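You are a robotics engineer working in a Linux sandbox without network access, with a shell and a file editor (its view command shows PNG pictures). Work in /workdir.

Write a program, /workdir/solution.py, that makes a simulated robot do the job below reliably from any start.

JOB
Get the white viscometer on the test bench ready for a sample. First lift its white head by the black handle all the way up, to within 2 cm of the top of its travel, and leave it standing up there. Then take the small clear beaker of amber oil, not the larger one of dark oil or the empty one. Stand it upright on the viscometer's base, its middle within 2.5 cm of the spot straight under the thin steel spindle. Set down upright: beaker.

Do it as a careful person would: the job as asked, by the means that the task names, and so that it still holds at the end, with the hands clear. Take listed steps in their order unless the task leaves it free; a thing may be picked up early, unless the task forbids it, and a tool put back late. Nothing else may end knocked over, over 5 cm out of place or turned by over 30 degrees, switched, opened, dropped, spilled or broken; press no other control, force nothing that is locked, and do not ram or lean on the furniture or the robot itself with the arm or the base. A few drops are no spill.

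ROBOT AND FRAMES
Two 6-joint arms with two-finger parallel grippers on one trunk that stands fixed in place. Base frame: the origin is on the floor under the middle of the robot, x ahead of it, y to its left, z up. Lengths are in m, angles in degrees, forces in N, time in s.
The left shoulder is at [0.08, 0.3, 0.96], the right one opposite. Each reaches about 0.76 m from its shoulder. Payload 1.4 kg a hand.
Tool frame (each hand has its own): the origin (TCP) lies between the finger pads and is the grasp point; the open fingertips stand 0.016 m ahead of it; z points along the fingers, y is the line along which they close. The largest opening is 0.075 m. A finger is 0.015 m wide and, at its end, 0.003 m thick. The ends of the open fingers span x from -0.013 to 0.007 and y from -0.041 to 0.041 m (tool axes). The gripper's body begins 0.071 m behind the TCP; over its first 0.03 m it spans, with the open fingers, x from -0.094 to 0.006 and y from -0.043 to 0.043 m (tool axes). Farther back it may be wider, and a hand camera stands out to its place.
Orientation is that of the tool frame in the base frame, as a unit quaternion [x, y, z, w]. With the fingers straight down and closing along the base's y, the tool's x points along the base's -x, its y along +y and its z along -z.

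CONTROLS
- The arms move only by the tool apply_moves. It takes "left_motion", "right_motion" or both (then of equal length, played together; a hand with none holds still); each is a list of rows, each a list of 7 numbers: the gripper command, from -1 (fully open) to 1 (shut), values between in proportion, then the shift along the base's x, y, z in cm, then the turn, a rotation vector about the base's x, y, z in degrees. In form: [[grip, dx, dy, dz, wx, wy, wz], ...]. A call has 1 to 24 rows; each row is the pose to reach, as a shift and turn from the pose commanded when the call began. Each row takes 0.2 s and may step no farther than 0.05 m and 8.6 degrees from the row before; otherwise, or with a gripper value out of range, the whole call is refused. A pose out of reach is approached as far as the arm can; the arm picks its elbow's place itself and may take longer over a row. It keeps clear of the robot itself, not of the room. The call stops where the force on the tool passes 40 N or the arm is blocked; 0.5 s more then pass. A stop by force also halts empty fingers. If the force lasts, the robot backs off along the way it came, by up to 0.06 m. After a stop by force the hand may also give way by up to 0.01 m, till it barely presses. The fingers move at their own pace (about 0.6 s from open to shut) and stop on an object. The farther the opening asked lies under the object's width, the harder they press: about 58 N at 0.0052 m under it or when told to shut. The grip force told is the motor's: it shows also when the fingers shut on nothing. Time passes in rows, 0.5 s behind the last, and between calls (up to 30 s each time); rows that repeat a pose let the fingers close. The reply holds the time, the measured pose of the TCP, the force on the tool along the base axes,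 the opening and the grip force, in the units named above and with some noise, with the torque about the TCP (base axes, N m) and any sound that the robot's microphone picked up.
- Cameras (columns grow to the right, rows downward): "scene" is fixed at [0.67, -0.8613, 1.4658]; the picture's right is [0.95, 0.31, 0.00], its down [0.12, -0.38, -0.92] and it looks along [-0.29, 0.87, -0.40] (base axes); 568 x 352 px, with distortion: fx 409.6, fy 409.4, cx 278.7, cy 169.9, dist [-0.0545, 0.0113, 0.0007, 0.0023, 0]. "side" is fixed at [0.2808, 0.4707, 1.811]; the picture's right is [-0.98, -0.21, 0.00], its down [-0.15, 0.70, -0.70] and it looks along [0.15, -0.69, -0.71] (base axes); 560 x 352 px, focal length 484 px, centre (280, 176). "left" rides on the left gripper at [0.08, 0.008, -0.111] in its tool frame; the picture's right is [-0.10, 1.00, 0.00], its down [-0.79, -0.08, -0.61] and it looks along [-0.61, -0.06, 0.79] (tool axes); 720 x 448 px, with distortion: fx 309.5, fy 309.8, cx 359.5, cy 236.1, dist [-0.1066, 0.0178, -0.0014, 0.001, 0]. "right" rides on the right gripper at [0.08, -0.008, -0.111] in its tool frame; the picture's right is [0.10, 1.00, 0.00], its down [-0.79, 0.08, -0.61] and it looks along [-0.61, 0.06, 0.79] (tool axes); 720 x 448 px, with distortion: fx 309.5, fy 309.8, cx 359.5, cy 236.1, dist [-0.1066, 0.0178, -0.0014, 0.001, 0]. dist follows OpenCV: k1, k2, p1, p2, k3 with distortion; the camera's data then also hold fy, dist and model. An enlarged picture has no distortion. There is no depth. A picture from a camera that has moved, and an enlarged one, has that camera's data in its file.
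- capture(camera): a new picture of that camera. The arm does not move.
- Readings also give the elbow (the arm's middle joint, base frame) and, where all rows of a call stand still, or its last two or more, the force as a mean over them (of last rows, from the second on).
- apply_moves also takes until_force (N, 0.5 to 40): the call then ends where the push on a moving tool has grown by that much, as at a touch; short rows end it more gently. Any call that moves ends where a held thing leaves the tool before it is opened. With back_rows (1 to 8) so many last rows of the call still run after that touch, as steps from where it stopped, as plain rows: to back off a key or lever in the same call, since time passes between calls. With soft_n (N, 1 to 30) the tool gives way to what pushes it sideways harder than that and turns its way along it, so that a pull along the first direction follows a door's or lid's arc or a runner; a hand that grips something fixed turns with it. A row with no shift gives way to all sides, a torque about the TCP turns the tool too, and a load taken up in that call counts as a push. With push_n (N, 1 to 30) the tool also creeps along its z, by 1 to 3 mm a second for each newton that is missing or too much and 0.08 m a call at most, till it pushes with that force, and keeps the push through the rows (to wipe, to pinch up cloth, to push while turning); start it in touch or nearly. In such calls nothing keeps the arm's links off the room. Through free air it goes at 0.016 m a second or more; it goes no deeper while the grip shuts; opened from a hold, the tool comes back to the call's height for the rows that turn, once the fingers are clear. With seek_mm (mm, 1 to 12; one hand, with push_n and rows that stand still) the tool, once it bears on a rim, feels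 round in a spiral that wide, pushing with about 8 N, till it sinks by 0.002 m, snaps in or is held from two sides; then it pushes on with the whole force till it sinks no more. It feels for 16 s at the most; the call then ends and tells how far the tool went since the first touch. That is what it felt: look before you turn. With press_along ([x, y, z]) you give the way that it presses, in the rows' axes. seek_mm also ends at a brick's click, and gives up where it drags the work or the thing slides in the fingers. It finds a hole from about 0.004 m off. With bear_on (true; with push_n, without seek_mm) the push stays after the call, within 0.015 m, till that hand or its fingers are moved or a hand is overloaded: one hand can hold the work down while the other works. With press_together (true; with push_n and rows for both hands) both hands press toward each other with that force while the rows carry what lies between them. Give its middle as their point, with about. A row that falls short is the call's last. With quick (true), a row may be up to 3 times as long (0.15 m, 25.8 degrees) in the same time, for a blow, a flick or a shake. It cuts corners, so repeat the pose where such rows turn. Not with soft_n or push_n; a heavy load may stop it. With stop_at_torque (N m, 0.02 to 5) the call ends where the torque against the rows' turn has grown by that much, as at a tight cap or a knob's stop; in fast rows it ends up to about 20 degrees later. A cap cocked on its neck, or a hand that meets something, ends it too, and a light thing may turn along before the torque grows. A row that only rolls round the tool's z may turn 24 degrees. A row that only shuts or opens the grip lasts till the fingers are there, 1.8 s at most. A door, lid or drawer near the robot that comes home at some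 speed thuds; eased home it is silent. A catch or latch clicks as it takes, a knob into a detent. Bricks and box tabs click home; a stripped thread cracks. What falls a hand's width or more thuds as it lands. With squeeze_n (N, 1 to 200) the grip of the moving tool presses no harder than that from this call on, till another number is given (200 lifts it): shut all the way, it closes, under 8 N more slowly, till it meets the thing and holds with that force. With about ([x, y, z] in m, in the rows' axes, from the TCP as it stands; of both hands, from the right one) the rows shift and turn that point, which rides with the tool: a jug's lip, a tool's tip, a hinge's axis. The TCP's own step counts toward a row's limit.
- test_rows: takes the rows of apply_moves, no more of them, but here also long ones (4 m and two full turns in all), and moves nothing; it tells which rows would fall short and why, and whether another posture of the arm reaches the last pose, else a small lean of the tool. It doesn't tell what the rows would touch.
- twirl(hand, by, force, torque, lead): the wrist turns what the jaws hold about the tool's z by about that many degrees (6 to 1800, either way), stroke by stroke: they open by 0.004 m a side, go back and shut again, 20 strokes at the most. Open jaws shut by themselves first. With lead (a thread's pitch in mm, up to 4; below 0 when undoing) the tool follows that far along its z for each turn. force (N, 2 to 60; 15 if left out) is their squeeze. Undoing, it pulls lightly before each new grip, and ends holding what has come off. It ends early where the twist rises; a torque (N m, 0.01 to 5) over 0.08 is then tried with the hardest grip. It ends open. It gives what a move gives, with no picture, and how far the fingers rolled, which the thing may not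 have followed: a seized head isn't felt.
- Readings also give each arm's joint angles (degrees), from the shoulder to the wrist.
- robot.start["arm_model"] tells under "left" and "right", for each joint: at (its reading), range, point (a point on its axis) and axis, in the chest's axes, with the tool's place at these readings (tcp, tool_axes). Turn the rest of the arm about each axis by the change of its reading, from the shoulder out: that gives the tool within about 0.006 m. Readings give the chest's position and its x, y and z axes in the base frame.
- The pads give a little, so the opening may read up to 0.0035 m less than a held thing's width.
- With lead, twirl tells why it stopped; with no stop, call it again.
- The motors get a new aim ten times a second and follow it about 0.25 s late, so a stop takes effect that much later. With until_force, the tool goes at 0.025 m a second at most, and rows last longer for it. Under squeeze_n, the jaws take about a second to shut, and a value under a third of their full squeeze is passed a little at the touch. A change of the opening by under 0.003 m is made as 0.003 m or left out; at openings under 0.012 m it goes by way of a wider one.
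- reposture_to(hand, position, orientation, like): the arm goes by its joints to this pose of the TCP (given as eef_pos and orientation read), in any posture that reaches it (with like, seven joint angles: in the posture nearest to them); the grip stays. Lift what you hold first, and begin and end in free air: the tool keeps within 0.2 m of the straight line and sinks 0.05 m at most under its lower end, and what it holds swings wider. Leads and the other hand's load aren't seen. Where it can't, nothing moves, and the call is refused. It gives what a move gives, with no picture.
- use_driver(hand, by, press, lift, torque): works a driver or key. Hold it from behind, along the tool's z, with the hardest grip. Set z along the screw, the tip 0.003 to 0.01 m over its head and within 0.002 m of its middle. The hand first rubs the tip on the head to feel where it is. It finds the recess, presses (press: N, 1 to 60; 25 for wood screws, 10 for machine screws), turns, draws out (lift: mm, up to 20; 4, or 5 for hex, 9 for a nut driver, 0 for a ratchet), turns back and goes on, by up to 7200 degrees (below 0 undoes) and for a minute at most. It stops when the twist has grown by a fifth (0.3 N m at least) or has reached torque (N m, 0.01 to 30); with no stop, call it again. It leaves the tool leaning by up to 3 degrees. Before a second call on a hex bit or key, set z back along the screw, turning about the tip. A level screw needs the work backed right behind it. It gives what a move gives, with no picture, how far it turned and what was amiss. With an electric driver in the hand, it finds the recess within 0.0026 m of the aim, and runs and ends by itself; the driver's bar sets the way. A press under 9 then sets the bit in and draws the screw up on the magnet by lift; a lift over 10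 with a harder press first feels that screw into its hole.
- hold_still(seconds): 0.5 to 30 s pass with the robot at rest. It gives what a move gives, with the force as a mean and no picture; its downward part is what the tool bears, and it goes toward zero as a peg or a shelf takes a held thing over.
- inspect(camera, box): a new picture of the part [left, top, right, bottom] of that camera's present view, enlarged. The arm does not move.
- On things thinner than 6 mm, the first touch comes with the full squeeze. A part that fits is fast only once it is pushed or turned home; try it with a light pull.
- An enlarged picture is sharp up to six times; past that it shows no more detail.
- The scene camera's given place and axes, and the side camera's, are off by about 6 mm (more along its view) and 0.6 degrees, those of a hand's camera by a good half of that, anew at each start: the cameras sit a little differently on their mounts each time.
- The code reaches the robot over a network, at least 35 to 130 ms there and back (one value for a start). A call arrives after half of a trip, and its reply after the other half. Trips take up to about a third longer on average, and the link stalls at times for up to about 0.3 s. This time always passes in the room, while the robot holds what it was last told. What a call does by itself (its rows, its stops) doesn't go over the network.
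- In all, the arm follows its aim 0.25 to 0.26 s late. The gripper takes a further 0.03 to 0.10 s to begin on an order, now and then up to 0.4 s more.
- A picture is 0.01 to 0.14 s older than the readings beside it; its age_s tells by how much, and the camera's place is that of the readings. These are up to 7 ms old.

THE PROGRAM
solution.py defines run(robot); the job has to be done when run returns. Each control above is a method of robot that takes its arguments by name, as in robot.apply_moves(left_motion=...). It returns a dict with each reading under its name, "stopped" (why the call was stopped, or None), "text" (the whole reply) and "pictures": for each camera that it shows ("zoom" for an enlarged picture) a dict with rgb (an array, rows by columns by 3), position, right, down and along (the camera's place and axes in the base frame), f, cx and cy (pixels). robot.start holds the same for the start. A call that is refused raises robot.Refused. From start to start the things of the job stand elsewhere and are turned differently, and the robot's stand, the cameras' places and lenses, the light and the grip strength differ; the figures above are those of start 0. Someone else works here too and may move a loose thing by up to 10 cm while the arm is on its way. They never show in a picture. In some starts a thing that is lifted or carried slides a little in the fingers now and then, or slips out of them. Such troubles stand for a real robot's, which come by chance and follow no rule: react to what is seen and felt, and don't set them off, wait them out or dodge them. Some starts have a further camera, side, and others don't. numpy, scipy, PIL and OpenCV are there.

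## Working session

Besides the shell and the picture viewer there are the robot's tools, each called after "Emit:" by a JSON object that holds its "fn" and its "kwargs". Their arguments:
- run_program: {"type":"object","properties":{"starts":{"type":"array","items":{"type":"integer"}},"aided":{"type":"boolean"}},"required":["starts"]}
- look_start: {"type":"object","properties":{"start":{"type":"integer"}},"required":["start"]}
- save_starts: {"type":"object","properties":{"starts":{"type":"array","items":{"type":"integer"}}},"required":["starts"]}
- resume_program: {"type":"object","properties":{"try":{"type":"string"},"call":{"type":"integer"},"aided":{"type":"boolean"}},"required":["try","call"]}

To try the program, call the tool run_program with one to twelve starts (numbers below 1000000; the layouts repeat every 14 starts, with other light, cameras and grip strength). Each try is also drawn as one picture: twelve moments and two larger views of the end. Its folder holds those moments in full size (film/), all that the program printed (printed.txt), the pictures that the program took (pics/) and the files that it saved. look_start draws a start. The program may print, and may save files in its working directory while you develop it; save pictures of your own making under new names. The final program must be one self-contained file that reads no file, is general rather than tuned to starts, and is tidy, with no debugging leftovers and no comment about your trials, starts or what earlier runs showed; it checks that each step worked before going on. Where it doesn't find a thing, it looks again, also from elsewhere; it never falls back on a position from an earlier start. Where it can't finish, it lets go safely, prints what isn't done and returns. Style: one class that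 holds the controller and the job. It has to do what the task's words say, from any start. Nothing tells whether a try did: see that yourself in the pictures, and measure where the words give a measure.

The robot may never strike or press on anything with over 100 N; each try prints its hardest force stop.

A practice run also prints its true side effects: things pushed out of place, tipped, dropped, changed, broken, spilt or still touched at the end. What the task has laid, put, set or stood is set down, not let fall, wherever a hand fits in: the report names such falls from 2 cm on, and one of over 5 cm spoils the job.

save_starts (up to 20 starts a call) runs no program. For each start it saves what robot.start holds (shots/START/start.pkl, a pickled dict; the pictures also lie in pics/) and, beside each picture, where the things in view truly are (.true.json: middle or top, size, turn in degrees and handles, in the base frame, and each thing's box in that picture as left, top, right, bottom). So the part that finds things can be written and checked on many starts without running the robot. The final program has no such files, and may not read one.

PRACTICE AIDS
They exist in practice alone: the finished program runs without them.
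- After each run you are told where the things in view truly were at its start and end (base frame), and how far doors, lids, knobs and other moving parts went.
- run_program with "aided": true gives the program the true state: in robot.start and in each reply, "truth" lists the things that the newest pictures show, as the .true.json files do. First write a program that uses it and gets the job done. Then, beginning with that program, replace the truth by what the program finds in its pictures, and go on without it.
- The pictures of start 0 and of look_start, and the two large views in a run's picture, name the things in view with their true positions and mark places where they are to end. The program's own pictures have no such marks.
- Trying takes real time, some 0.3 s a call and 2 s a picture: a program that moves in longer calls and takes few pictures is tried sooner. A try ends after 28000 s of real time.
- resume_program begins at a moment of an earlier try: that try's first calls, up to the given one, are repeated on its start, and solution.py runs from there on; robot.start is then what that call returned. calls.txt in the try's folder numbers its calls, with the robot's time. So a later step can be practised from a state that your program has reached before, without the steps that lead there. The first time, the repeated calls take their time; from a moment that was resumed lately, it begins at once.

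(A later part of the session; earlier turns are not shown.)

Emit:
{"fn": "run_program", "kwargs": {"starts": [2000,2001,2002,2003,2004,2005,2006,2007,2008,2009,2010,2011]}}

```text
start 2000: the program ran to its end; ended at 88 s after 55 calls; force stops 0; side effects: none; picture: runs/019_start2000/film.png
truly, at the start (base frame, m): viscometer head middle [0.773, 0.05, 1.05], slid to 0.105 (shut 0.0, open 0.105); fresh oil beaker middle [0.568, 0.031, 0.905], turned -28.0 degrees; viscometer pad top [0.74, 0.05, 0.876], turned 90.0 degrees; empty beaker middle [0.518, -0.13, 0.905], turned -90.0 degrees; particle counter door middle [0.641, -0.328, 1.004], turned to 0.0 degrees (shut 0.0, open 110.0); particle counter button middle [0.641, -0.512, 0.97], slid to -0.0 (shut 0.0, open 0.005); pressure switch middle [0.637, -0.19, 0.668], turned -150.0 degrees; bench scale tare button middle [0.754, 0.395, 0.879], slid to -0.0 (shut 0.0, open 0.002); aluminium test block middle [0.618, -0.507, 0.676], turned -85.0 degrees; switches drawer middle [0.68, -0.155, 0.682], slid to 0.0 (shut 0.0, open 0.384); stirring rod middle [0.55, -0.65, 0.864], turned -90.0 degrees; viscometer button middle [0.71, -0.015, 0.884], slid to -0.0 (shut 0.0, open 0.005); viscometer spindle middle [0.74, 0.05, 0.919], turned to 0.0 degrees (shut 0.0, open 360.0); used oil beaker middle [0.798, -0.15, 0.915], turned -90.0 degrees; sipper probe middle [0.74, -0.325, 1.17], slid to 0.0 (shut 0.0, open 0.155)
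truly, at the end (base frame, m): viscometer head middle [0.773, 0.05, 1.155], slid to 0.0 (shut 0.0, open 0.105); fresh oil beaker middle [0.732, 0.051, 0.921], turned -16.0 degrees; viscometer pad top [0.74, 0.05, 0.876], turned 90.0 degrees; empty beaker middle [0.518, -0.13, 0.905], turned -90.0 degrees; particle counter door middle [0.641, -0.328, 1.004], turned to 0.0 degrees (shut 0.0, open 110.0)
truly, parts that move: viscometer head slides from 0 (shut) to 105 (open) mm: 105 at the start, 0 to 105 on the way, 0 at the end; particle counter door turns from 0 (shut) to 110 (open) degrees: 0 at the start, 0 to 0 on the way, 0 at the end; particle counter button slides from 0 (shut) to 5 (open) mm: -0 at the start, -0 to -0 on the way, -0 at the end; bench scale tare button slides from 0 (shut) to 2 (open) mm: -0 at the start, -0 to -0 on the way, -0 at the end; switches drawer slides from 0 (shut) to 384 (open) mm: 0 at the start, 0 to 0 on the way, 0 at the end; viscometer button slides from 0 (shut) to 5 (open) mm: -0 at the start, -0 to -0 on the way, -0 at the end; viscometer spindle turns from 0 (shut) to 360 (open) degrees: 0 at the start, 0 to 0 on the way, 0 at the end; sipper probe slides from 0 (shut) to 155 (open) mm: 0 at the start, 0 to 0 on the way, 0 at the end
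Done: the head is up and the beaker stands under the spindle.

start 2001: the program ran to its end; ended at 100 s after 64 calls; force stops 0; side effects: none; picture: runs/019_start2001/film.png
truly, at the start (base frame, m): viscometer head middle [0.773, -0.05, 1.05], slid to 0.105 (shut 0.0, open 0.105); fresh oil beaker middle [0.516, 0.122, 0.905], turned 61.0 degrees; viscometer pad top [0.74, -0.05, 0.876], turned 90.0 degrees; empty beaker middle [0.56, -0.182, 0.905], turned -90.0 degrees; particle counter door middle [0.641, -0.428, 1.004], turned to 0.0 degrees (shut 0.0, open 110.0); switches drawer middle [0.68, -0.255, 0.682], slid to 0.0 (shut 0.0, open 0.384); spring cartridge middle [0.56, 0.62, 0.887], turned -90.0 degrees; viscometer button middle [0.71, -0.115, 0.884], slid to -0.0 (shut 0.0, open 0.005); particle counter button middle [0.641, -0.612, 0.97], slid to -0.0 (shut 0.0, open 0.005); viscometer spindle middle [0.74, -0.05, 0.919], turned to 0.0 degrees (shut 0.0, open 360.0); aluminium test block middle [0.618, -0.607, 0.676], turned -85.0 degrees; bench scale middle [0.84, 0.35, 0.869], turned -90.0 degrees; spring cartridge middle [0.56, 0.72, 0.887], turned -90.0 degrees
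truly, at the end (base frame, m): viscometer head middle [0.773, -0.05, 1.155], slid to 0.0 (shut 0.0, open 0.105); fresh oil beaker middle [0.738, -0.047, 0.921], turned 33.0 degrees; viscometer pad top [0.74, -0.05, 0.876], turned 90.0 degrees; empty beaker middle [0.56, -0.182, 0.905], turned -90.0 degrees; particle counter door middle [0.641, -0.428, 1.004], turned to 0.0 degrees (shut 0.0, open 110.0)
truly, parts that move: viscometer head slides from 0 (shut) to 105 (open) mm: 105 at the start, 0 to 105 on the way, 0 at the end; particle counter door turns from 0 (shut) to 110 (open) degrees: 0 at the start, 0 to 0 on the way, 0 at the end; switches drawer slides from 0 (shut) to 384 (open) mm: 0 at the start, 0 to 0 on the way, 0 at the end; viscometer button slides from 0 (shut) to 5 (open) mm: -0 at the start, -0 to -0 on the way, -0 at the end; particle counter button slides from 0 (shut) to 5 (open) mm: -0 at the start, -0 to -0 on the way, -0 at the end; viscometer spindle turns from 0 (shut) to 360 (open) degrees: 0 at the start, 0 to 0 on the way, 0 at the end; sipper probe slides from 0 (shut) to 155 (open) mm: 0 at the start, 0 to 0 on the way, 0 at the end; red cartridge plunger slides from 0 (shut) to 26 (open) mm: -0 at the start, -0 to -0 on the way, -0 at the end
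Done: the head is up and the beaker stands under the spindle.

start 2002: the program ran to its end; ended at 82 s after 61 calls; force stops 0; side effects: none; picture: runs/019_start2002/film.png
truly, at the start (base frame, m): viscometer head middle [0.623, -0.2, 1.05], slid to 0.105 (shut 0.0, open 0.105); fresh oil beaker middle [0.502, -0.032, 0.905], turned -28.0 degrees; viscometer pad top [0.59, -0.2, 0.876], turned 90.0 degrees; red cartridge plunger middle [0.41, 0.47, 0.931], slid to -0.0 (shut 0.0, open 0.026); empty beaker middle [0.41, -0.331, 0.905], turned -90.0 degrees; spring cartridge middle [0.41, 0.47, 0.887], turned -90.0 degrees; particle counter door middle [0.491, -0.578, 1.004], turned to 0.0 degrees (shut 0.0, open 110.0); green cartridge plunger middle [0.41, 0.57, 0.931], slid to -0.0 (shut 0.0, open 0.026); spring cartridge middle [0.41, 0.57, 0.887], turned -90.0 degrees; spring tester crosshead middle [0.61, 0.5, 1.041], slid to 0.0 (shut 0.0, open 0.06); bench scale tare button middle [0.604, 0.145, 0.879], slid to -0.0 (shut 0.0, open 0.002); sipper probe middle [0.59, -0.575, 1.17], slid to 0.0 (shut 0.0, open 0.155); viscometer button middle [0.56, -0.265, 0.884], slid to -0.0 (shut 0.0, open 0.005); particle counter button middle [0.491, -0.762, 0.97], slid to -0.0 (shut 0.0, open 0.005); spring tester handwheel middle [0.645, 0.495, 1.155], turned to 0.0 degrees (shut 0.0, open 1080.0); bench scale middle [0.69, 0.2, 0.869], turned -90.0 degrees
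truly, at the end (base frame, m): viscometer head middle [0.623, -0.2, 1.155], slid to 0.0 (shut 0.0, open 0.105); fresh oil beaker middle [0.594, -0.197, 0.921], turned -56.0 degrees; viscometer pad top [0.59, -0.2, 0.876], turned 90.0 degrees; empty beaker middle [0.41, -0.331, 0.905], turned -90.0 degrees; red cartridge plunger middle [0.41, 0.47, 0.931], slid to -0.0 (shut 0.0, open 0.026); spring cartridge middle [0.41, 0.47, 0.887], turned -90.0 degrees; green cartridge plunger middle [0.41, 0.57, 0.931], slid to -0.0 (shut 0.0, open 0.026); viscometer spindle middle [0.59, -0.2, 1.024], turned to 0.0 degrees (shut 0.0, open 360.0); particle counter door middle [0.491, -0.578, 1.004], turned to 0.0 degrees (shut 0.0, open 110.0); spring cartridge middle [0.41, 0.57, 0.887], turned -90.0 degrees; viscometer button middle [0.56, -0.265, 0.884], slid to -0.0 (shut 0.0, open 0.005); spring tester crosshead middle [0.61, 0.5, 1.041], slid to 0.0 (shut 0.0, open 0.06); sipper probe middle [0.59, -0.575, 1.17], slid to 0.0 (shut 0.0, open 0.155); spring tester handwheel middle [0.645, 0.495, 1.155], turned to 0.0 degrees (shut 0.0, open 1080.0); bench scale tare button middle [0.604, 0.145, 0.879], slid to -0.0 (shut 0.0, open 0.002)
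truly, parts that move: viscometer head slides from 0 (shut) to 105 (open) mm: 105 at the start, 0 to 105 on the way, 0 at the end; red cartridge plunger slides from 0 (shut) to 26 (open) mm: -0 at the start, -0 to -0 on the way, -0 at the end; particle counter door turns from 0 (shut) to 110 (open) degrees: 0 at the start, 0 to 0 on the way, 0 at the end; green cartridge plunger slides from 0 (shut) to 26 (open) mm: -0 at the start, -0 to -0 on the way, -0 at the end; spring tester crosshead slides from 0 (shut) to 60 (open) mm: 0 at the start, 0 to 0 on the way, 0 at the end; bench scale tare button slides from 0 (shut) to 2 (open) mm: -0 at the start, -0 to -0 on the way, -0 at the end; sipper probe slides from 0 (shut) to 155 (open) mm: 0 at the start, 0 to 0 on the way, 0 at the end; viscometer button slides from 0 (shut) to 5 (open) mm: -0 at the start, -0 to -0 on the way, -0 at the end
Done: the head is up and the beaker stands under the spindle.

start 2003: the program ran to its end; ended at 87 s after 59 calls; force stops 0; side effects: none; picture: runs/019_start2003/film.png
truly, at the start (base frame, m): viscometer head middle [0.623, -0.1, 1.05], slid to 0.105 (shut 0.0, open 0.105); fresh oil beaker middle [0.405, -0.022, 0.905], turned 43.0 degrees; viscometer pad top [0.59, -0.1, 0.876], turned 90.0 degrees; empty beaker middle [0.445, -0.28, 0.905], turned -90.0 degrees; bench scale tare button middle [0.604, 0.245, 0.879], slid to -0.0 (shut 0.0, open 0.002); particle counter door middle [0.491, -0.478, 1.004], turned to 0.0 degrees (shut 0.0, open 110.0); viscometer button middle [0.56, -0.165, 0.884], slid to -0.0 (shut 0.0, open 0.005); bench scale middle [0.69, 0.3, 0.869], turned -90.0 degrees; switches drawer middle [0.53, -0.305, 0.682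], slid to 0.0 (shut 0.0, open 0.384); viscometer spindle middle [0.59, -0.1, 0.919], turned to 0.0 degrees (shut 0.0, open 360.0); used oil beaker middle [0.725, -0.3, 0.915], turned -90.0 degrees; aluminium test block middle [0.403, -0.654, 0.676], turned -93.0 degrees; sipper probe middle [0.59, -0.475, 1.17], slid to 0.0 (shut 0.0, open 0.155)
truly, at the end (base frame, m): viscometer head middle [0.623, -0.1, 1.155], slid to 0.0 (shut 0.0, open 0.105); fresh oil beaker middle [0.592, -0.098, 0.921], turned 10.0 degrees; viscometer pad top [0.59, -0.1, 0.876], turned 90.0 degrees; empty beaker middle [0.445, -0.28, 0.905], turned -90.0 degrees; particle counter door middle [0.491, -0.478, 1.004], turned to 0.0 degrees (shut 0.0, open 110.0); sipper probe middle [0.59, -0.475, 1.17], slid to 0.0 (shut 0.0, open 0.155); viscometer button middle [0.56, -0.165, 0.884], slid to -0.0 (shut 0.0, open 0.005); bench scale tare button middle [0.604, 0.245, 0.879], slid to -0.0 (shut 0.0, open 0.002); viscometer spindle middle [0.59, -0.1, 1.024], turned to 0.0 degrees (shut 0.0, open 360.0); particle counter button middle [0.491, -0.662, 0.97], slid to -0.0 (shut 0.0, open 0.005)
truly, parts that move: viscometer head slides from 0 (shut) to 105 (open) mm: 105 at the start, 0 to 105 on the way, 0 at the end; bench scale tare button slides from 0 (shut) to 2 (open) mm: -0 at the start, -0 to -0 on the way, -0 at the end; particle counter door turns from 0 (shut) to 110 (open) degrees: 0 at the start, 0 to 0 on the way, 0 at the end; viscometer button slides from 0 (shut) to 5 (open) mm: -0 at the start, -0 to -0 on the way, -0 at the end; switches drawer slides from 0 (shut) to 384 (open) mm: 0 at the start, 0 to 0 on the way, 0 at the end; viscometer spindle turns from 0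 (shut) to 360 (open) degrees: 0 at the start, 0 to 0 on the way, 0 at the end; sipper probe slides from 0 (shut) to 155 (open) mm: 0 at the start, 0 to 0 on the way, 0 at the end; spring tester handwheel turns from 0 (shut) to 1080 (open) degrees: 0 at the start, 0 to 0 on the way, 0 at the end
Done: the head is up and the beaker stands under the spindle.

start 2004: the program ran to its end; ended at 87 s after 60 calls; force stops 0; side effects: none; picture: runs/019_start2004/film.png
truly, at the start (base frame, m): viscometer head middle [0.623, -0.2, 1.05], slid to 0.105 (shut 0.0, open 0.105); fresh oil beaker middle [0.449, 0.035, 0.905], turned -26.0 degrees; viscometer pad top [0.59, -0.2, 0.876], turned 90.0 degrees; red cartridge plunger middle [0.41, 0.47, 0.931], slid to -0.0 (shut 0.0, open 0.026); spring cartridge middle [0.41, 0.47, 0.887], turned -90.0 degrees; empty beaker middle [0.41, -0.323, 0.905], turned -90.0 degrees; particle counter door middle [0.491, -0.578, 1.004], turned to 0.0 degrees (shut 0.0, open 110.0); green cartridge plunger middle [0.41, 0.57, 0.931], slid to -0.0 (shut 0.0, open 0.026); spring cartridge middle [0.41, 0.57, 0.887], turned -90.0 degrees; spring tester crosshead middle [0.61, 0.5, 1.041], slid to 0.0 (shut 0.0, open 0.06); bench scale tare button middle [0.604, 0.145, 0.879], slid to -0.0 (shut 0.0, open 0.002); sipper probe middle [0.59, -0.575, 1.17], slid to 0.0 (shut 0.0, open 0.155); particle counter button middle [0.491, -0.762, 0.97], slid to -0.0 (shut 0.0, open 0.005); viscometer button middle [0.56, -0.265, 0.884], slid to -0.0 (shut 0.0, open 0.005); spring tester handwheel middle [0.645, 0.495, 1.155], turned to 0.0 degrees (shut 0.0, open 1080.0); bench scale middle [0.69, 0.2, 0.869], turned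 -90.0 degrees
truly, at the end (base frame, m): viscometer head middle [0.623, -0.2, 1.155], slid to 0.0 (shut 0.0, open 0.105); fresh oil beaker middle [0.595, -0.197, 0.921], turned -63.0 degrees; viscometer pad top [0.59, -0.2, 0.876], turned 90.0 degrees; empty beaker middle [0.41, -0.323, 0.905], turned -90.0 degrees; red cartridge plunger middle [0.41, 0.47, 0.931], slid to -0.0 (shut 0.0, open 0.026); spring cartridge middle [0.41, 0.47, 0.887], turned -90.0 degrees; green cartridge plunger middle [0.41, 0.57, 0.931], slid to -0.0 (shut 0.0, open 0.026); particle counter door middle [0.491, -0.578, 1.004], turned to 0.0 degrees (shut 0.0, open 110.0); spring cartridge middle [0.41, 0.57, 0.887], turned -90.0 degrees; viscometer spindle middle [0.59, -0.2, 1.024], turned to 0.0 degrees (shut 0.0, open 360.0); viscometer button middle [0.56, -0.265, 0.884], slid to -0.0 (shut 0.0, open 0.005); spring tester crosshead middle [0.61, 0.5, 1.041], slid to 0.0 (shut 0.0, open 0.06); sipper probe middle [0.59, -0.575, 1.17], slid to 0.0 (shut 0.0, open 0.155); spring tester handwheel middle [0.645, 0.495, 1.155], turned to 0.0 degrees (shut 0.0, open 1080.0); bench scale tare button middle [0.604, 0.145, 0.879], slid to -0.0 (shut 0.0, open 0.002)
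truly, parts that move: viscometer head slides from 0 (shut) to 105 (open) mm: 105 at the start, 0 to 105 on the way, 0 at the end; red cartridge plunger slides from 0 (shut) to 26 (open) mm: -0 at the start, -0 to -0 on the way, -0 at the end; particle counter door turns from 0 (shut) to 110 (open) degrees: 0 at the start, 0 to 0 on the way, 0 at the end; green cartridge plunger slides from 0 (shut) to 26 (open) mm: -0 at the start, -0 to -0 on the way, -0 at the end; spring tester crosshead slides from 0 (shut) to 60 (open) mm: 0 at the start, 0 to 0 on the way, 0 at the end; bench scale tare button slides from 0 (shut) to 2 (open) mm: -0 at the start, -0 to -0 on the way, -0 at the end; sipper probe slides from 0 (shut) to 155 (open) mm: 0 at the start, 0 to 0 on the way, 0 at the end; particle counter button slides from 0 (shut) to 5 (open) mm: -0 at the start, -0 to -0 on the way, -0 at the end
Done: the head is up and the beaker stands under the spindle.

start 2005: the program ran to its end; ended at 81 s after 59 calls; force stops 0; side effects: none; picture: runs/019_start2005/film.png
truly, at the start (base frame, m): viscometer head middle [0.723, 0.05, 1.05], slid to 0.105 (shut 0.0, open 0.105); fresh oil beaker middle [0.474, 0.14, 0.905], turned -41.0 degrees; viscometer pad top [0.69, 0.05, 0.876], turned 90.0 degrees; particle counter door middle [0.591, -0.328, 1.004], turned to 0.0 degrees (shut 0.0, open 110.0); empty beaker middle [0.553, -0.13, 0.905], turned -90.0 degrees; pressure switch middle [0.515, -0.188, 0.668], turned 149.0 degrees; pressure switch middle [0.516, -0.124, 0.668], turned 167.0 degrees; aluminium test block middle [0.503, -0.504, 0.676], turned -93.0 degrees; switches drawer middle [0.63, -0.155, 0.682], slid to 0.0 (shut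 0.0, open 0.384); stirring rod middle [0.5, -0.65, 0.864], turned -90.0 degrees; viscometer spindle middle [0.69, 0.05, 0.919], turned to 0.0 degrees (shut 0.0, open 360.0); viscometer button middle [0.66, -0.015, 0.884], slid to -0.0 (shut 0.0, open 0.005); sipper probe middle [0.69, -0.325, 1.17], slid to 0.0 (shut 0.0, open 0.155); bench scale middle [0.79, 0.45, 0.869], turned -90.0 degrees; gauge blocks drawer middle [0.63, -0.605, 0.682], slid to 0.0 (shut 0.0, open 0.384); spring cartridge middle [0.51, 0.72, 0.887], turned -90.0 degrees
truly, at the end (base frame, m): viscometer head middle [0.723, 0.05, 1.155], slid to 0.0 (shut 0.0, open 0.105); fresh oil beaker middle [0.691, 0.047, 0.921], turned -26.0 degrees; viscometer pad top [0.69, 0.05, 0.876], turned 90.0 degrees; particle counter door middle [0.591, -0.328, 1.004], turned to 0.0 degrees (shut 0.0, open 110.0); particle counter button middle [0.591, -0.512, 0.97], slid to -0.0 (shut 0.0, open 0.005); empty beaker middle [0.553, -0.13, 0.905], turned -90.0 degrees; sipper probe middle [0.69, -0.325, 1.17], slid to 0.0 (shut 0.0, open 0.155)
truly, parts that move: viscometer head slides from 0 (shut) to 105 (open) mm: 105 at the start, 0 to 105 on the way, 0 at the end; particle counter door turns from 0 (shut) to 110 (open) degrees: 0 at the start, 0 to 0 on the way, 0 at the end; switches drawer slides from 0 (shut) to 384 (open) mm: 0 at the start, 0 to 0 on the way, 0 at the end; viscometer spindle turns from 0 (shut) to 360 (open) degrees: 0 at the start, 0 to 0 on the way, 0 at the end; viscometer button slides from 0 (shut) to 5 (open) mm: -0 at the start, -0 to -0 on the way, -0 at the end; sipper probe slides from 0 (shut) to 155 (open) mm: 0 at the start, 0 to 0 on the way, 0 at the end; gauge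 blocks drawer slides from 0 (shut) to 384 (open) mm: 0 at the start, 0 to 0 on the way, 0 at the end; red cartridge plunger slides from 0 (shut) to 26 (open) mm: -0 at the start, -0 to -0 on the way, -0 at the end
Done: the head is up and the beaker stands under the spindle.

start 2006: the program ran to its end; ended at 100 s after 62 calls; force stops 0; side effects: none; picture: runs/019_start2006/film.png
truly, at the start (base frame, m): viscometer head middle [0.773, -0.05, 1.05], slid to 0.105 (shut 0.0, open 0.105); fresh oil beaker middle [0.64, 0.081, 0.905], turned 55.0 degrees; viscometer pad top [0.74, -0.05, 0.876], turned 90.0 degrees; empty beaker middle [0.617, -0.23, 0.905], turned -90.0 degrees; particle counter door middle [0.641, -0.428, 1.004], turned to 0.0 degrees (shut 0.0, open 110.0); pressure switch middle [0.637, -0.29, 0.668], turned -150.0 degrees; switches drawer middle [0.68, -0.255, 0.682], slid to 0.0 (shut 0.0, open 0.384); bench scale tare button middle [0.754, 0.295, 0.879], slid to -0.0 (shut 0.0, open 0.002); spring cartridge middle [0.56, 0.62, 0.887], turned -90.0 degrees; viscometer button middle [0.71, -0.115, 0.884], slid to -0.0 (shut 0.0, open 0.005); viscometer spindle middle [0.74, -0.05, 0.919], turned to 0.0 degrees (shut 0.0, open 360.0); aluminium test block middle [0.618, -0.607, 0.676], turned -85.0 degrees; bench scale middle [0.84, 0.35, 0.869], turned -90.0 degrees
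truly, at the end (base frame, m): viscometer head middle [0.773, -0.05, 1.155], slid to 0.0 (shut 0.0, open 0.105); fresh oil beaker middle [0.734, -0.046, 0.921], turned 39.0 degrees; viscometer pad top [0.74, -0.05, 0.876], turned 90.0 degrees; particle counter door middle [0.641, -0.428, 1.004], turned to 0.0 degrees (shut 0.0, open 110.0); empty beaker middle [0.617, -0.23, 0.905], turned -90.0 degrees
truly, parts that move: viscometer head slides from 0 (shut) to 105 (open) mm: 105 at the start, 0 to 105 on the way, 0 at the end; particle counter door turns from 0 (shut) to 110 (open) degrees: 0 at the start, 0 to 0 on the way, 0 at the end; switches drawer slides from 0 (shut) to 384 (open) mm: 0 at the start, 0 to 0 on the way, 0 at the end; bench scale tare button slides from 0 (shut) to 2 (open) mm: -0 at the start, -0 to -0 on the way, -0 at the end; viscometer button slides from 0 (shut) to 5 (open) mm: -0 at the start, -0 to -0 on the way, -0 at the end; viscometer spindle turns from 0 (shut) to 360 (open) degrees: 0 at the start, 0 to 0 on the way, 0 at the end; sipper probe slides from 0 (shut) to 155 (open) mm: 0 at the start, 0 to 0 on the way, 0 at the end
Done: the head is up and the beaker stands under the spindle.

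start 2007: the program ran to its end; ended at 84 s after 64 calls; force stops 0; side effects: none; picture: runs/019_start2007/film.png
truly, at the start (base frame, m): viscometer head middle [0.673, 0.05, 1.05], slid to 0.105 (shut 0.0, open 0.105); fresh oil beaker middle [0.434, 0.219, 0.905], turned -124.0 degrees; viscometer pad top [0.64, 0.05, 0.876], turned 90.0 degrees; empty beaker middle [0.46, -0.096, 0.905], turned -90.0 degrees; particle counter door middle [0.541, -0.328, 1.004], turned to 0.0 degrees (shut 0.0, open 110.0); aluminium test block middle [0.518, -0.507, 0.676], turned -85.0 degrees; switches drawer middle [0.58, -0.155, 0.682], slid to 0.0 (shut 0.0, open 0.384); stirring rod middle [0.45, -0.65, 0.864], turned -90.0 degrees; viscometer button middle [0.61, -0.015, 0.884], slid to -0.0 (shut 0.0, open 0.005); viscometer spindle middle [0.64, 0.05, 0.919], turned to 0.0 degrees (shut 0.0, open 360.0); sipper probe middle [0.64, -0.325, 1.17], slid to 0.0 (shut 0.0, open 0.155); spring cartridge middle [0.46, 0.72, 0.887], turned -90.0 degrees; red cartridge plunger middle [0.46, 0.72, 0.931], slid to -0.0 (shut 0.0, open 0.026)
truly, at the end (base frame, m): viscometer head middle [0.673, 0.05, 1.155], slid to 0.0 (shut 0.0, open 0.105); fresh oil beaker middle [0.641, 0.047, 0.921], turned -121.0 degrees; viscometer pad top [0.64, 0.05, 0.876], turned 90.0 degrees; particle counter door middle [0.541, -0.328, 1.004], turned to 0.0 degrees (shut 0.0, open 110.0); particle counter button middle [0.541, -0.512, 0.97], slid to -0.0 (shut 0.0, open 0.005); empty beaker middle [0.46, -0.096, 0.905], turned -90.0 degrees; sipper probe middle [0.64, -0.325, 1.17], slid to 0.0 (shut 0.0, open 0.155); stirring rod middle [0.45, -0.65, 0.864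], turned -90.0 degrees
truly, parts that move: viscometer head slides from 0 (shut) to 105 (open) mm: 105 at the start, 0 to 105 on the way, 0 at the end; particle counter door turns from 0 (shut) to 110 (open) degrees: 0 at the start, 0 to 0 on the way, 0 at the end; switches drawer slides from 0 (shut) to 384 (open) mm: 0 at the start, 0 to 0 on the way, 0 at the end; viscometer button slides from 0 (shut) to 5 (open) mm: -0 at the start, -0 to -0 on the way, -0 at the end; viscometer spindle turns from 0 (shut) to 360 (open) degrees: 0 at the start, 0 to 0 on the way, 0 at the end; sipper probe slides from 0 (shut) to 155 (open) mm: 0 at the start, 0 to 0 on the way, 0 at the end; red cartridge plunger slides from 0 (shut) to 26 (open) mm: -0 at the start, -0 to -0 on the way, -0 at the end; particle counter button slides from 0 (shut) to 5 (open) mm: -0 at the start, -0 to -0 on the way, -0 at the end
Done: the head is up and the beaker stands under the spindle.

start 2008: the program ran to its end; ended at 99 s after 61 calls; force stops 0; side effects: none; picture: runs/019_start2008/film.png
truly, at the start (base frame, m): viscometer head middle [0.773, -0.05, 1.05], slid to 0.105 (shut 0.0, open 0.105); fresh oil beaker middle [0.52, 0.044, 0.905], turned 89.0 degrees; viscometer pad top [0.74, -0.05, 0.876], turned 90.0 degrees; empty beaker middle [0.608, -0.23, 0.905], turned -90.0 degrees; particle counter door middle [0.641, -0.428, 1.004], turned to 0.0 degrees (shut 0.0, open 110.0); pressure switch middle [0.637, -0.29, 0.668], turned -150.0 degrees; pressure switch middle [0.636, -0.221, 0.668], turned 148.0 degrees; switches drawer middle [0.68, -0.255, 0.682], slid to 0.0 (shut 0.0, open 0.384); spring cartridge middle [0.56, 0.62, 0.887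], turned -90.0 degrees; bench scale tare button middle [0.754, 0.295, 0.879], slid to -0.0 (shut 0.0, open 0.002); red cartridge plunger middle [0.56, 0.62, 0.931], slid to -0.0 (shut 0.0, open 0.026); viscometer button middle [0.71, -0.115, 0.884], slid to -0.0 (shut 0.0, open 0.005); particle counter button middle [0.641, -0.612, 0.97], slid to -0.0 (shut 0.0, open 0.005); viscometer spindle middle [0.74, -0.05, 0.919], turned to 0.0 degrees (shut 0.0, open 360.0); aluminium test block middle [0.618, -0.607, 0.676], turned -85.0 degrees; bench scale middle [0.84, 0.35, 0.869], turned -90.0 degrees
truly, at the end (base frame, m): viscometer head middle [0.773, -0.05, 1.155], slid to 0.0 (shut 0.0, open 0.105); fresh oil beaker middle [0.734, -0.049, 0.921], turned 68.0 degrees; viscometer pad top [0.74, -0.05, 0.876], turned 90.0 degrees; particle counter door middle [0.641, -0.428, 1.004], turned to 0.0 degrees (shut 0.0, open 110.0); empty beaker middle [0.608, -0.23, 0.905], turned -90.0 degrees
truly, parts that move: viscometer head slides from 0 (shut) to 105 (open) mm: 105 at the start, 0 to 105 on the way, 0 at the end; particle counter door turns from 0 (shut) to 110 (open) degrees: 0 at the start, 0 to 0 on the way, 0 at the end; switches drawer slides from 0 (shut) to 384 (open) mm: 0 at the start, 0 to 0 on the way, 0 at the end; bench scale tare button slides from 0 (shut) to 2 (open) mm: -0 at the start, -0 to -0 on the way, -0 at the end; red cartridge plunger slides from 0 (shut) to 26 (open) mm: -0 at the start, -0 to -0 on the way, -0 at the end; viscometer button slides from 0 (shut) to 5 (open) mm: -0 at the start, -0 to -0 on the way, -0 at the end; particle counter button slides from 0 (shut) to 5 (open) mm: -0 at the start, -0 to -0 on the way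, -0 at the end; viscometer spindle turns from 0 (shut) to 360 (open) degrees: 0 at the start, 0 to 0 on the way, 0 at the end
Done: the head is up and the beaker stands under the spindle.

start 2009: the program ran to its end; ended at 138 s after 84 calls; force stops 0; side effects: none; picture: runs/019_start2009/film.png
truly, at the start (base frame, m): viscometer head middle [0.773, -0.05, 1.05], slid to 0.105 (shut 0.0, open 0.105); fresh oil beaker middle [0.519, -0.016, 0.905], turned 135.0 degrees; viscometer pad top [0.74, -0.05, 0.876], turned 90.0 degrees; empty beaker middle [0.518, -0.23, 0.905], turned -90.0 degrees; bench scale tare button middle [0.754, 0.295, 0.879], slid to -0.0 (shut 0.0, open 0.002); spring cartridge middle [0.56, 0.62, 0.887], turned -90.0 degrees; red cartridge plunger middle [0.56, 0.62, 0.931], slid to -0.0 (shut 0.0, open 0.026); particle counter door middle [0.641, -0.428, 1.004], turned to 0.0 degrees (shut 0.0, open 110.0); pressure switch middle [0.637, -0.29, 0.668], turned -150.0 degrees; pressure switch middle [0.636, -0.221, 0.668], turned 148.0 degrees; switches drawer middle [0.68, -0.255, 0.682], slid to 0.0 (shut 0.0, open 0.384); viscometer button middle [0.71, -0.115, 0.884], slid to -0.0 (shut 0.0, open 0.005)
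truly, at the end (base frame, m): viscometer head middle [0.773, -0.05, 1.155], slid to 0.0 (shut 0.0, open 0.105); fresh oil beaker middle [0.733, -0.052, 0.921], turned 147.0 degrees; viscometer pad top [0.74, -0.05, 0.876], turned 90.0 degrees; empty beaker middle [0.518, -0.23, 0.905], turned -90.0 degrees; particle counter door middle [0.641, -0.428, 1.004], turned to 0.0 degrees (shut 0.0, open 110.0)
truly, parts that move: viscometer head slides from 0 (shut) to 105 (open) mm: 105 at the start, 0 to 105 on the way, 0 at the end; bench scale tare button slides from 0 (shut) to 2 (open) mm: -0 at the start, -0 to -0 on the way, -0 at the end; red cartridge plunger slides from 0 (shut) to 26 (open) mm: -0 at the start, -0 to -0 on the way, -0 at the end; particle counter door turns from 0 (shut) to 110 (open) degrees: 0 at the start, 0 to 0 on the way, 0 at the end; switches drawer slides from 0 (shut) to 384 (open) mm: 0 at the start, 0 to 0 on the way, 0 at the end; viscometer button slides from 0 (shut) to 5 (open) mm: -0 at the start, -0 to -0 on the way, -0 at the end; viscometer spindle turns from 0 (shut) to 360 (open) degrees: 0 at the start, 0 to 0 on the way, 0 at the end; sipper probe slides from 0 (shut) to 155 (open) mm: 0 at the start, 0 to 0 on the way, 0 at the end
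Letting go to try again: stopped in row 6 (right hand): the held thing left the tool; the commanded pose is now the measured one.
Done: the head is up and the beaker stands under the spindle.

start 2010: the program ran to its end; ended at 96 s after 58 calls; force stops 0; side effects: none; picture: runs/019_start2010/film.png
truly, at the start (base frame, m): viscometer head middle [0.773, -0.05, 1.05], slid to 0.105 (shut 0.0, open 0.105); fresh oil beaker middle [0.561, 0.041, 0.905], turned 174.0 degrees; viscometer pad top [0.74, -0.05, 0.876], turned 90.0 degrees; empty beaker middle [0.56, -0.258, 0.905], turned -90.0 degrees; particle counter door middle [0.641, -0.428, 1.004], turned to 0.0 degrees (shut 0.0, open 110.0); pressure switch middle [0.637, -0.29, 0.668], turned -150.0 degrees; pressure switch middle [0.636, -0.221, 0.668], turned 148.0 degrees; switches drawer middle [0.68, -0.255, 0.682], slid to 0.0 (shut 0.0, open 0.384); bench scale tare button middle [0.754, 0.295, 0.879], slid to -0.0 (shut 0.0, open 0.002); spring cartridge middle [0.56, 0.62, 0.887], turned -90.0 degrees; red cartridge plunger middle [0.56, 0.62, 0.931], slid to -0.0 (shut 0.0, open 0.026); viscometer button middle [0.71, -0.115, 0.884], slid to -0.0 (shut 0.0, open 0.005); viscometer spindle middle [0.74, -0.05, 0.919], turned to 0.0 degrees (shut 0.0, open 360.0); aluminium test block middle [0.618, -0.607, 0.676], turned -85.0 degrees; used oil beaker middle [0.84, -0.278, 0.915], turned -90.0 degrees; bench scale middle [0.84, 0.35, 0.869], turned -90.0 degrees
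truly, at the end (base frame, m): viscometer head middle [0.773, -0.05, 1.155], slid to 0.0001 (shut 0.0, open 0.105); fresh oil beaker middle [0.737, -0.046, 0.921], turned 153.0 degrees; viscometer pad top [0.74, -0.05, 0.876], turned 90.0 degrees; empty beaker middle [0.56, -0.258, 0.905], turned -90.0 degrees; particle counter door middle [0.641, -0.428, 1.004], turned to 0.0 degrees (shut 0.0, open 110.0)
truly, parts that move: viscometer head slides from 0 (shut) to 105 (open) mm: 105 at the start, 0.1 to 105 on the way, 0.1 at the end; particle counter door turns from 0 (shut) to 110 (open) degrees: 0 at the start, 0 to 0 on the way, 0 at the end; switches drawer slides from 0 (shut) to 384 (open) mm: 0 at the start, 0 to 0 on the way, 0 at the end; bench scale tare button slides from 0 (shut) to 2 (open) mm: -0 at the start, -0 to -0 on the way, -0 at the end; red cartridge plunger slides from 0 (shut) to 26 (open) mm: -0 at the start, -0 to -0 on the way, -0 at the end; viscometer button slides from 0 (shut) to 5 (open) mm: -0 at the start, -0 to -0 on the way, -0 at the end; viscometer spindle turns from 0 (shut) to 360 (open) degrees: 0 at the start, 0 to 0 on the way, 0 at the end; sipper probe slides from 0 (shut) to 155 (open) mm: 0 at the start, 0 to 0 on the way, 0 at the end
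Done: the head is up and the beaker stands under the spindle.

start 2011: the program ran to its end; ended at 97 s after 60 calls; force stops 0; side effects: none; picture: runs/019_start2011/film.png
truly, at the start (base frame, m): viscometer head middle [0.773, -0.05, 1.05], slid to 0.105 (shut 0.0, open 0.105); fresh oil beaker middle [0.581, 0.101, 0.905], turned -34.0 degrees; viscometer pad top [0.74, -0.05, 0.876], turned 90.0 degrees; empty beaker middle [0.511, -0.23, 0.905], turned -90.0 degrees; spring cartridge middle [0.56, 0.62, 0.887], turned -90.0 degrees; particle counter door middle [0.641, -0.428, 1.004], turned to 0.0 degrees (shut 0.0, open 110.0); pressure switch middle [0.637, -0.29, 0.668], turned -150.0 degrees; pressure switch middle [0.636, -0.221, 0.668], turned 148.0 degrees; switches drawer middle [0.68, -0.255, 0.682], slid to 0.0 (shut 0.0, open 0.384); viscometer button middle [0.71, -0.115, 0.884], slid to -0.0 (shut 0.0, open 0.005); bench scale middle [0.84, 0.35, 0.869], turned -90.0 degrees
truly, at the end (base frame, m): viscometer head middle [0.773, -0.05, 1.155], slid to 0.0 (shut 0.0, open 0.105); fresh oil beaker middle [0.733, -0.048, 0.921], turned -58.0 degrees; viscometer pad top [0.74, -0.05, 0.876], turned 90.0 degrees; empty beaker middle [0.511, -0.23, 0.905], turned -90.0 degrees; particle counter door middle [0.641, -0.428, 1.004], turned to 0.0 degrees (shut 0.0, open 110.0)
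truly, parts that move: viscometer head slides from 0 (shut) to 105 (open) mm: 105 at the start, 0 to 105 on the way, 0 at the end; particle counter door turns from 0 (shut) to 110 (open) degrees: 0 at the start, 0 to 0 on the way, 0 at the end; switches drawer slides from 0 (shut) to 384 (open) mm: 0 at the start, 0 to 0 on the way, 0 at the end; viscometer button slides from 0 (shut) to 5 (open) mm: -0 at the start, -0 to -0 on the way, -0 at the end; viscometer spindle turns from 0 (shut) to 360 (open) degrees: 0 at the start, 0 to 0 on the way, 0 at the end; sipper probe slides from 0 (shut) to 155 (open) mm: 0 at the start, 0 to 0 on the way, 0 at the end; bench scale tare button slides from 0 (shut) to 2 (open) mm: -0 at the start, -0 to -0 on the way, -0 at the end
Done: the head is up and the beaker stands under the spindle.
```

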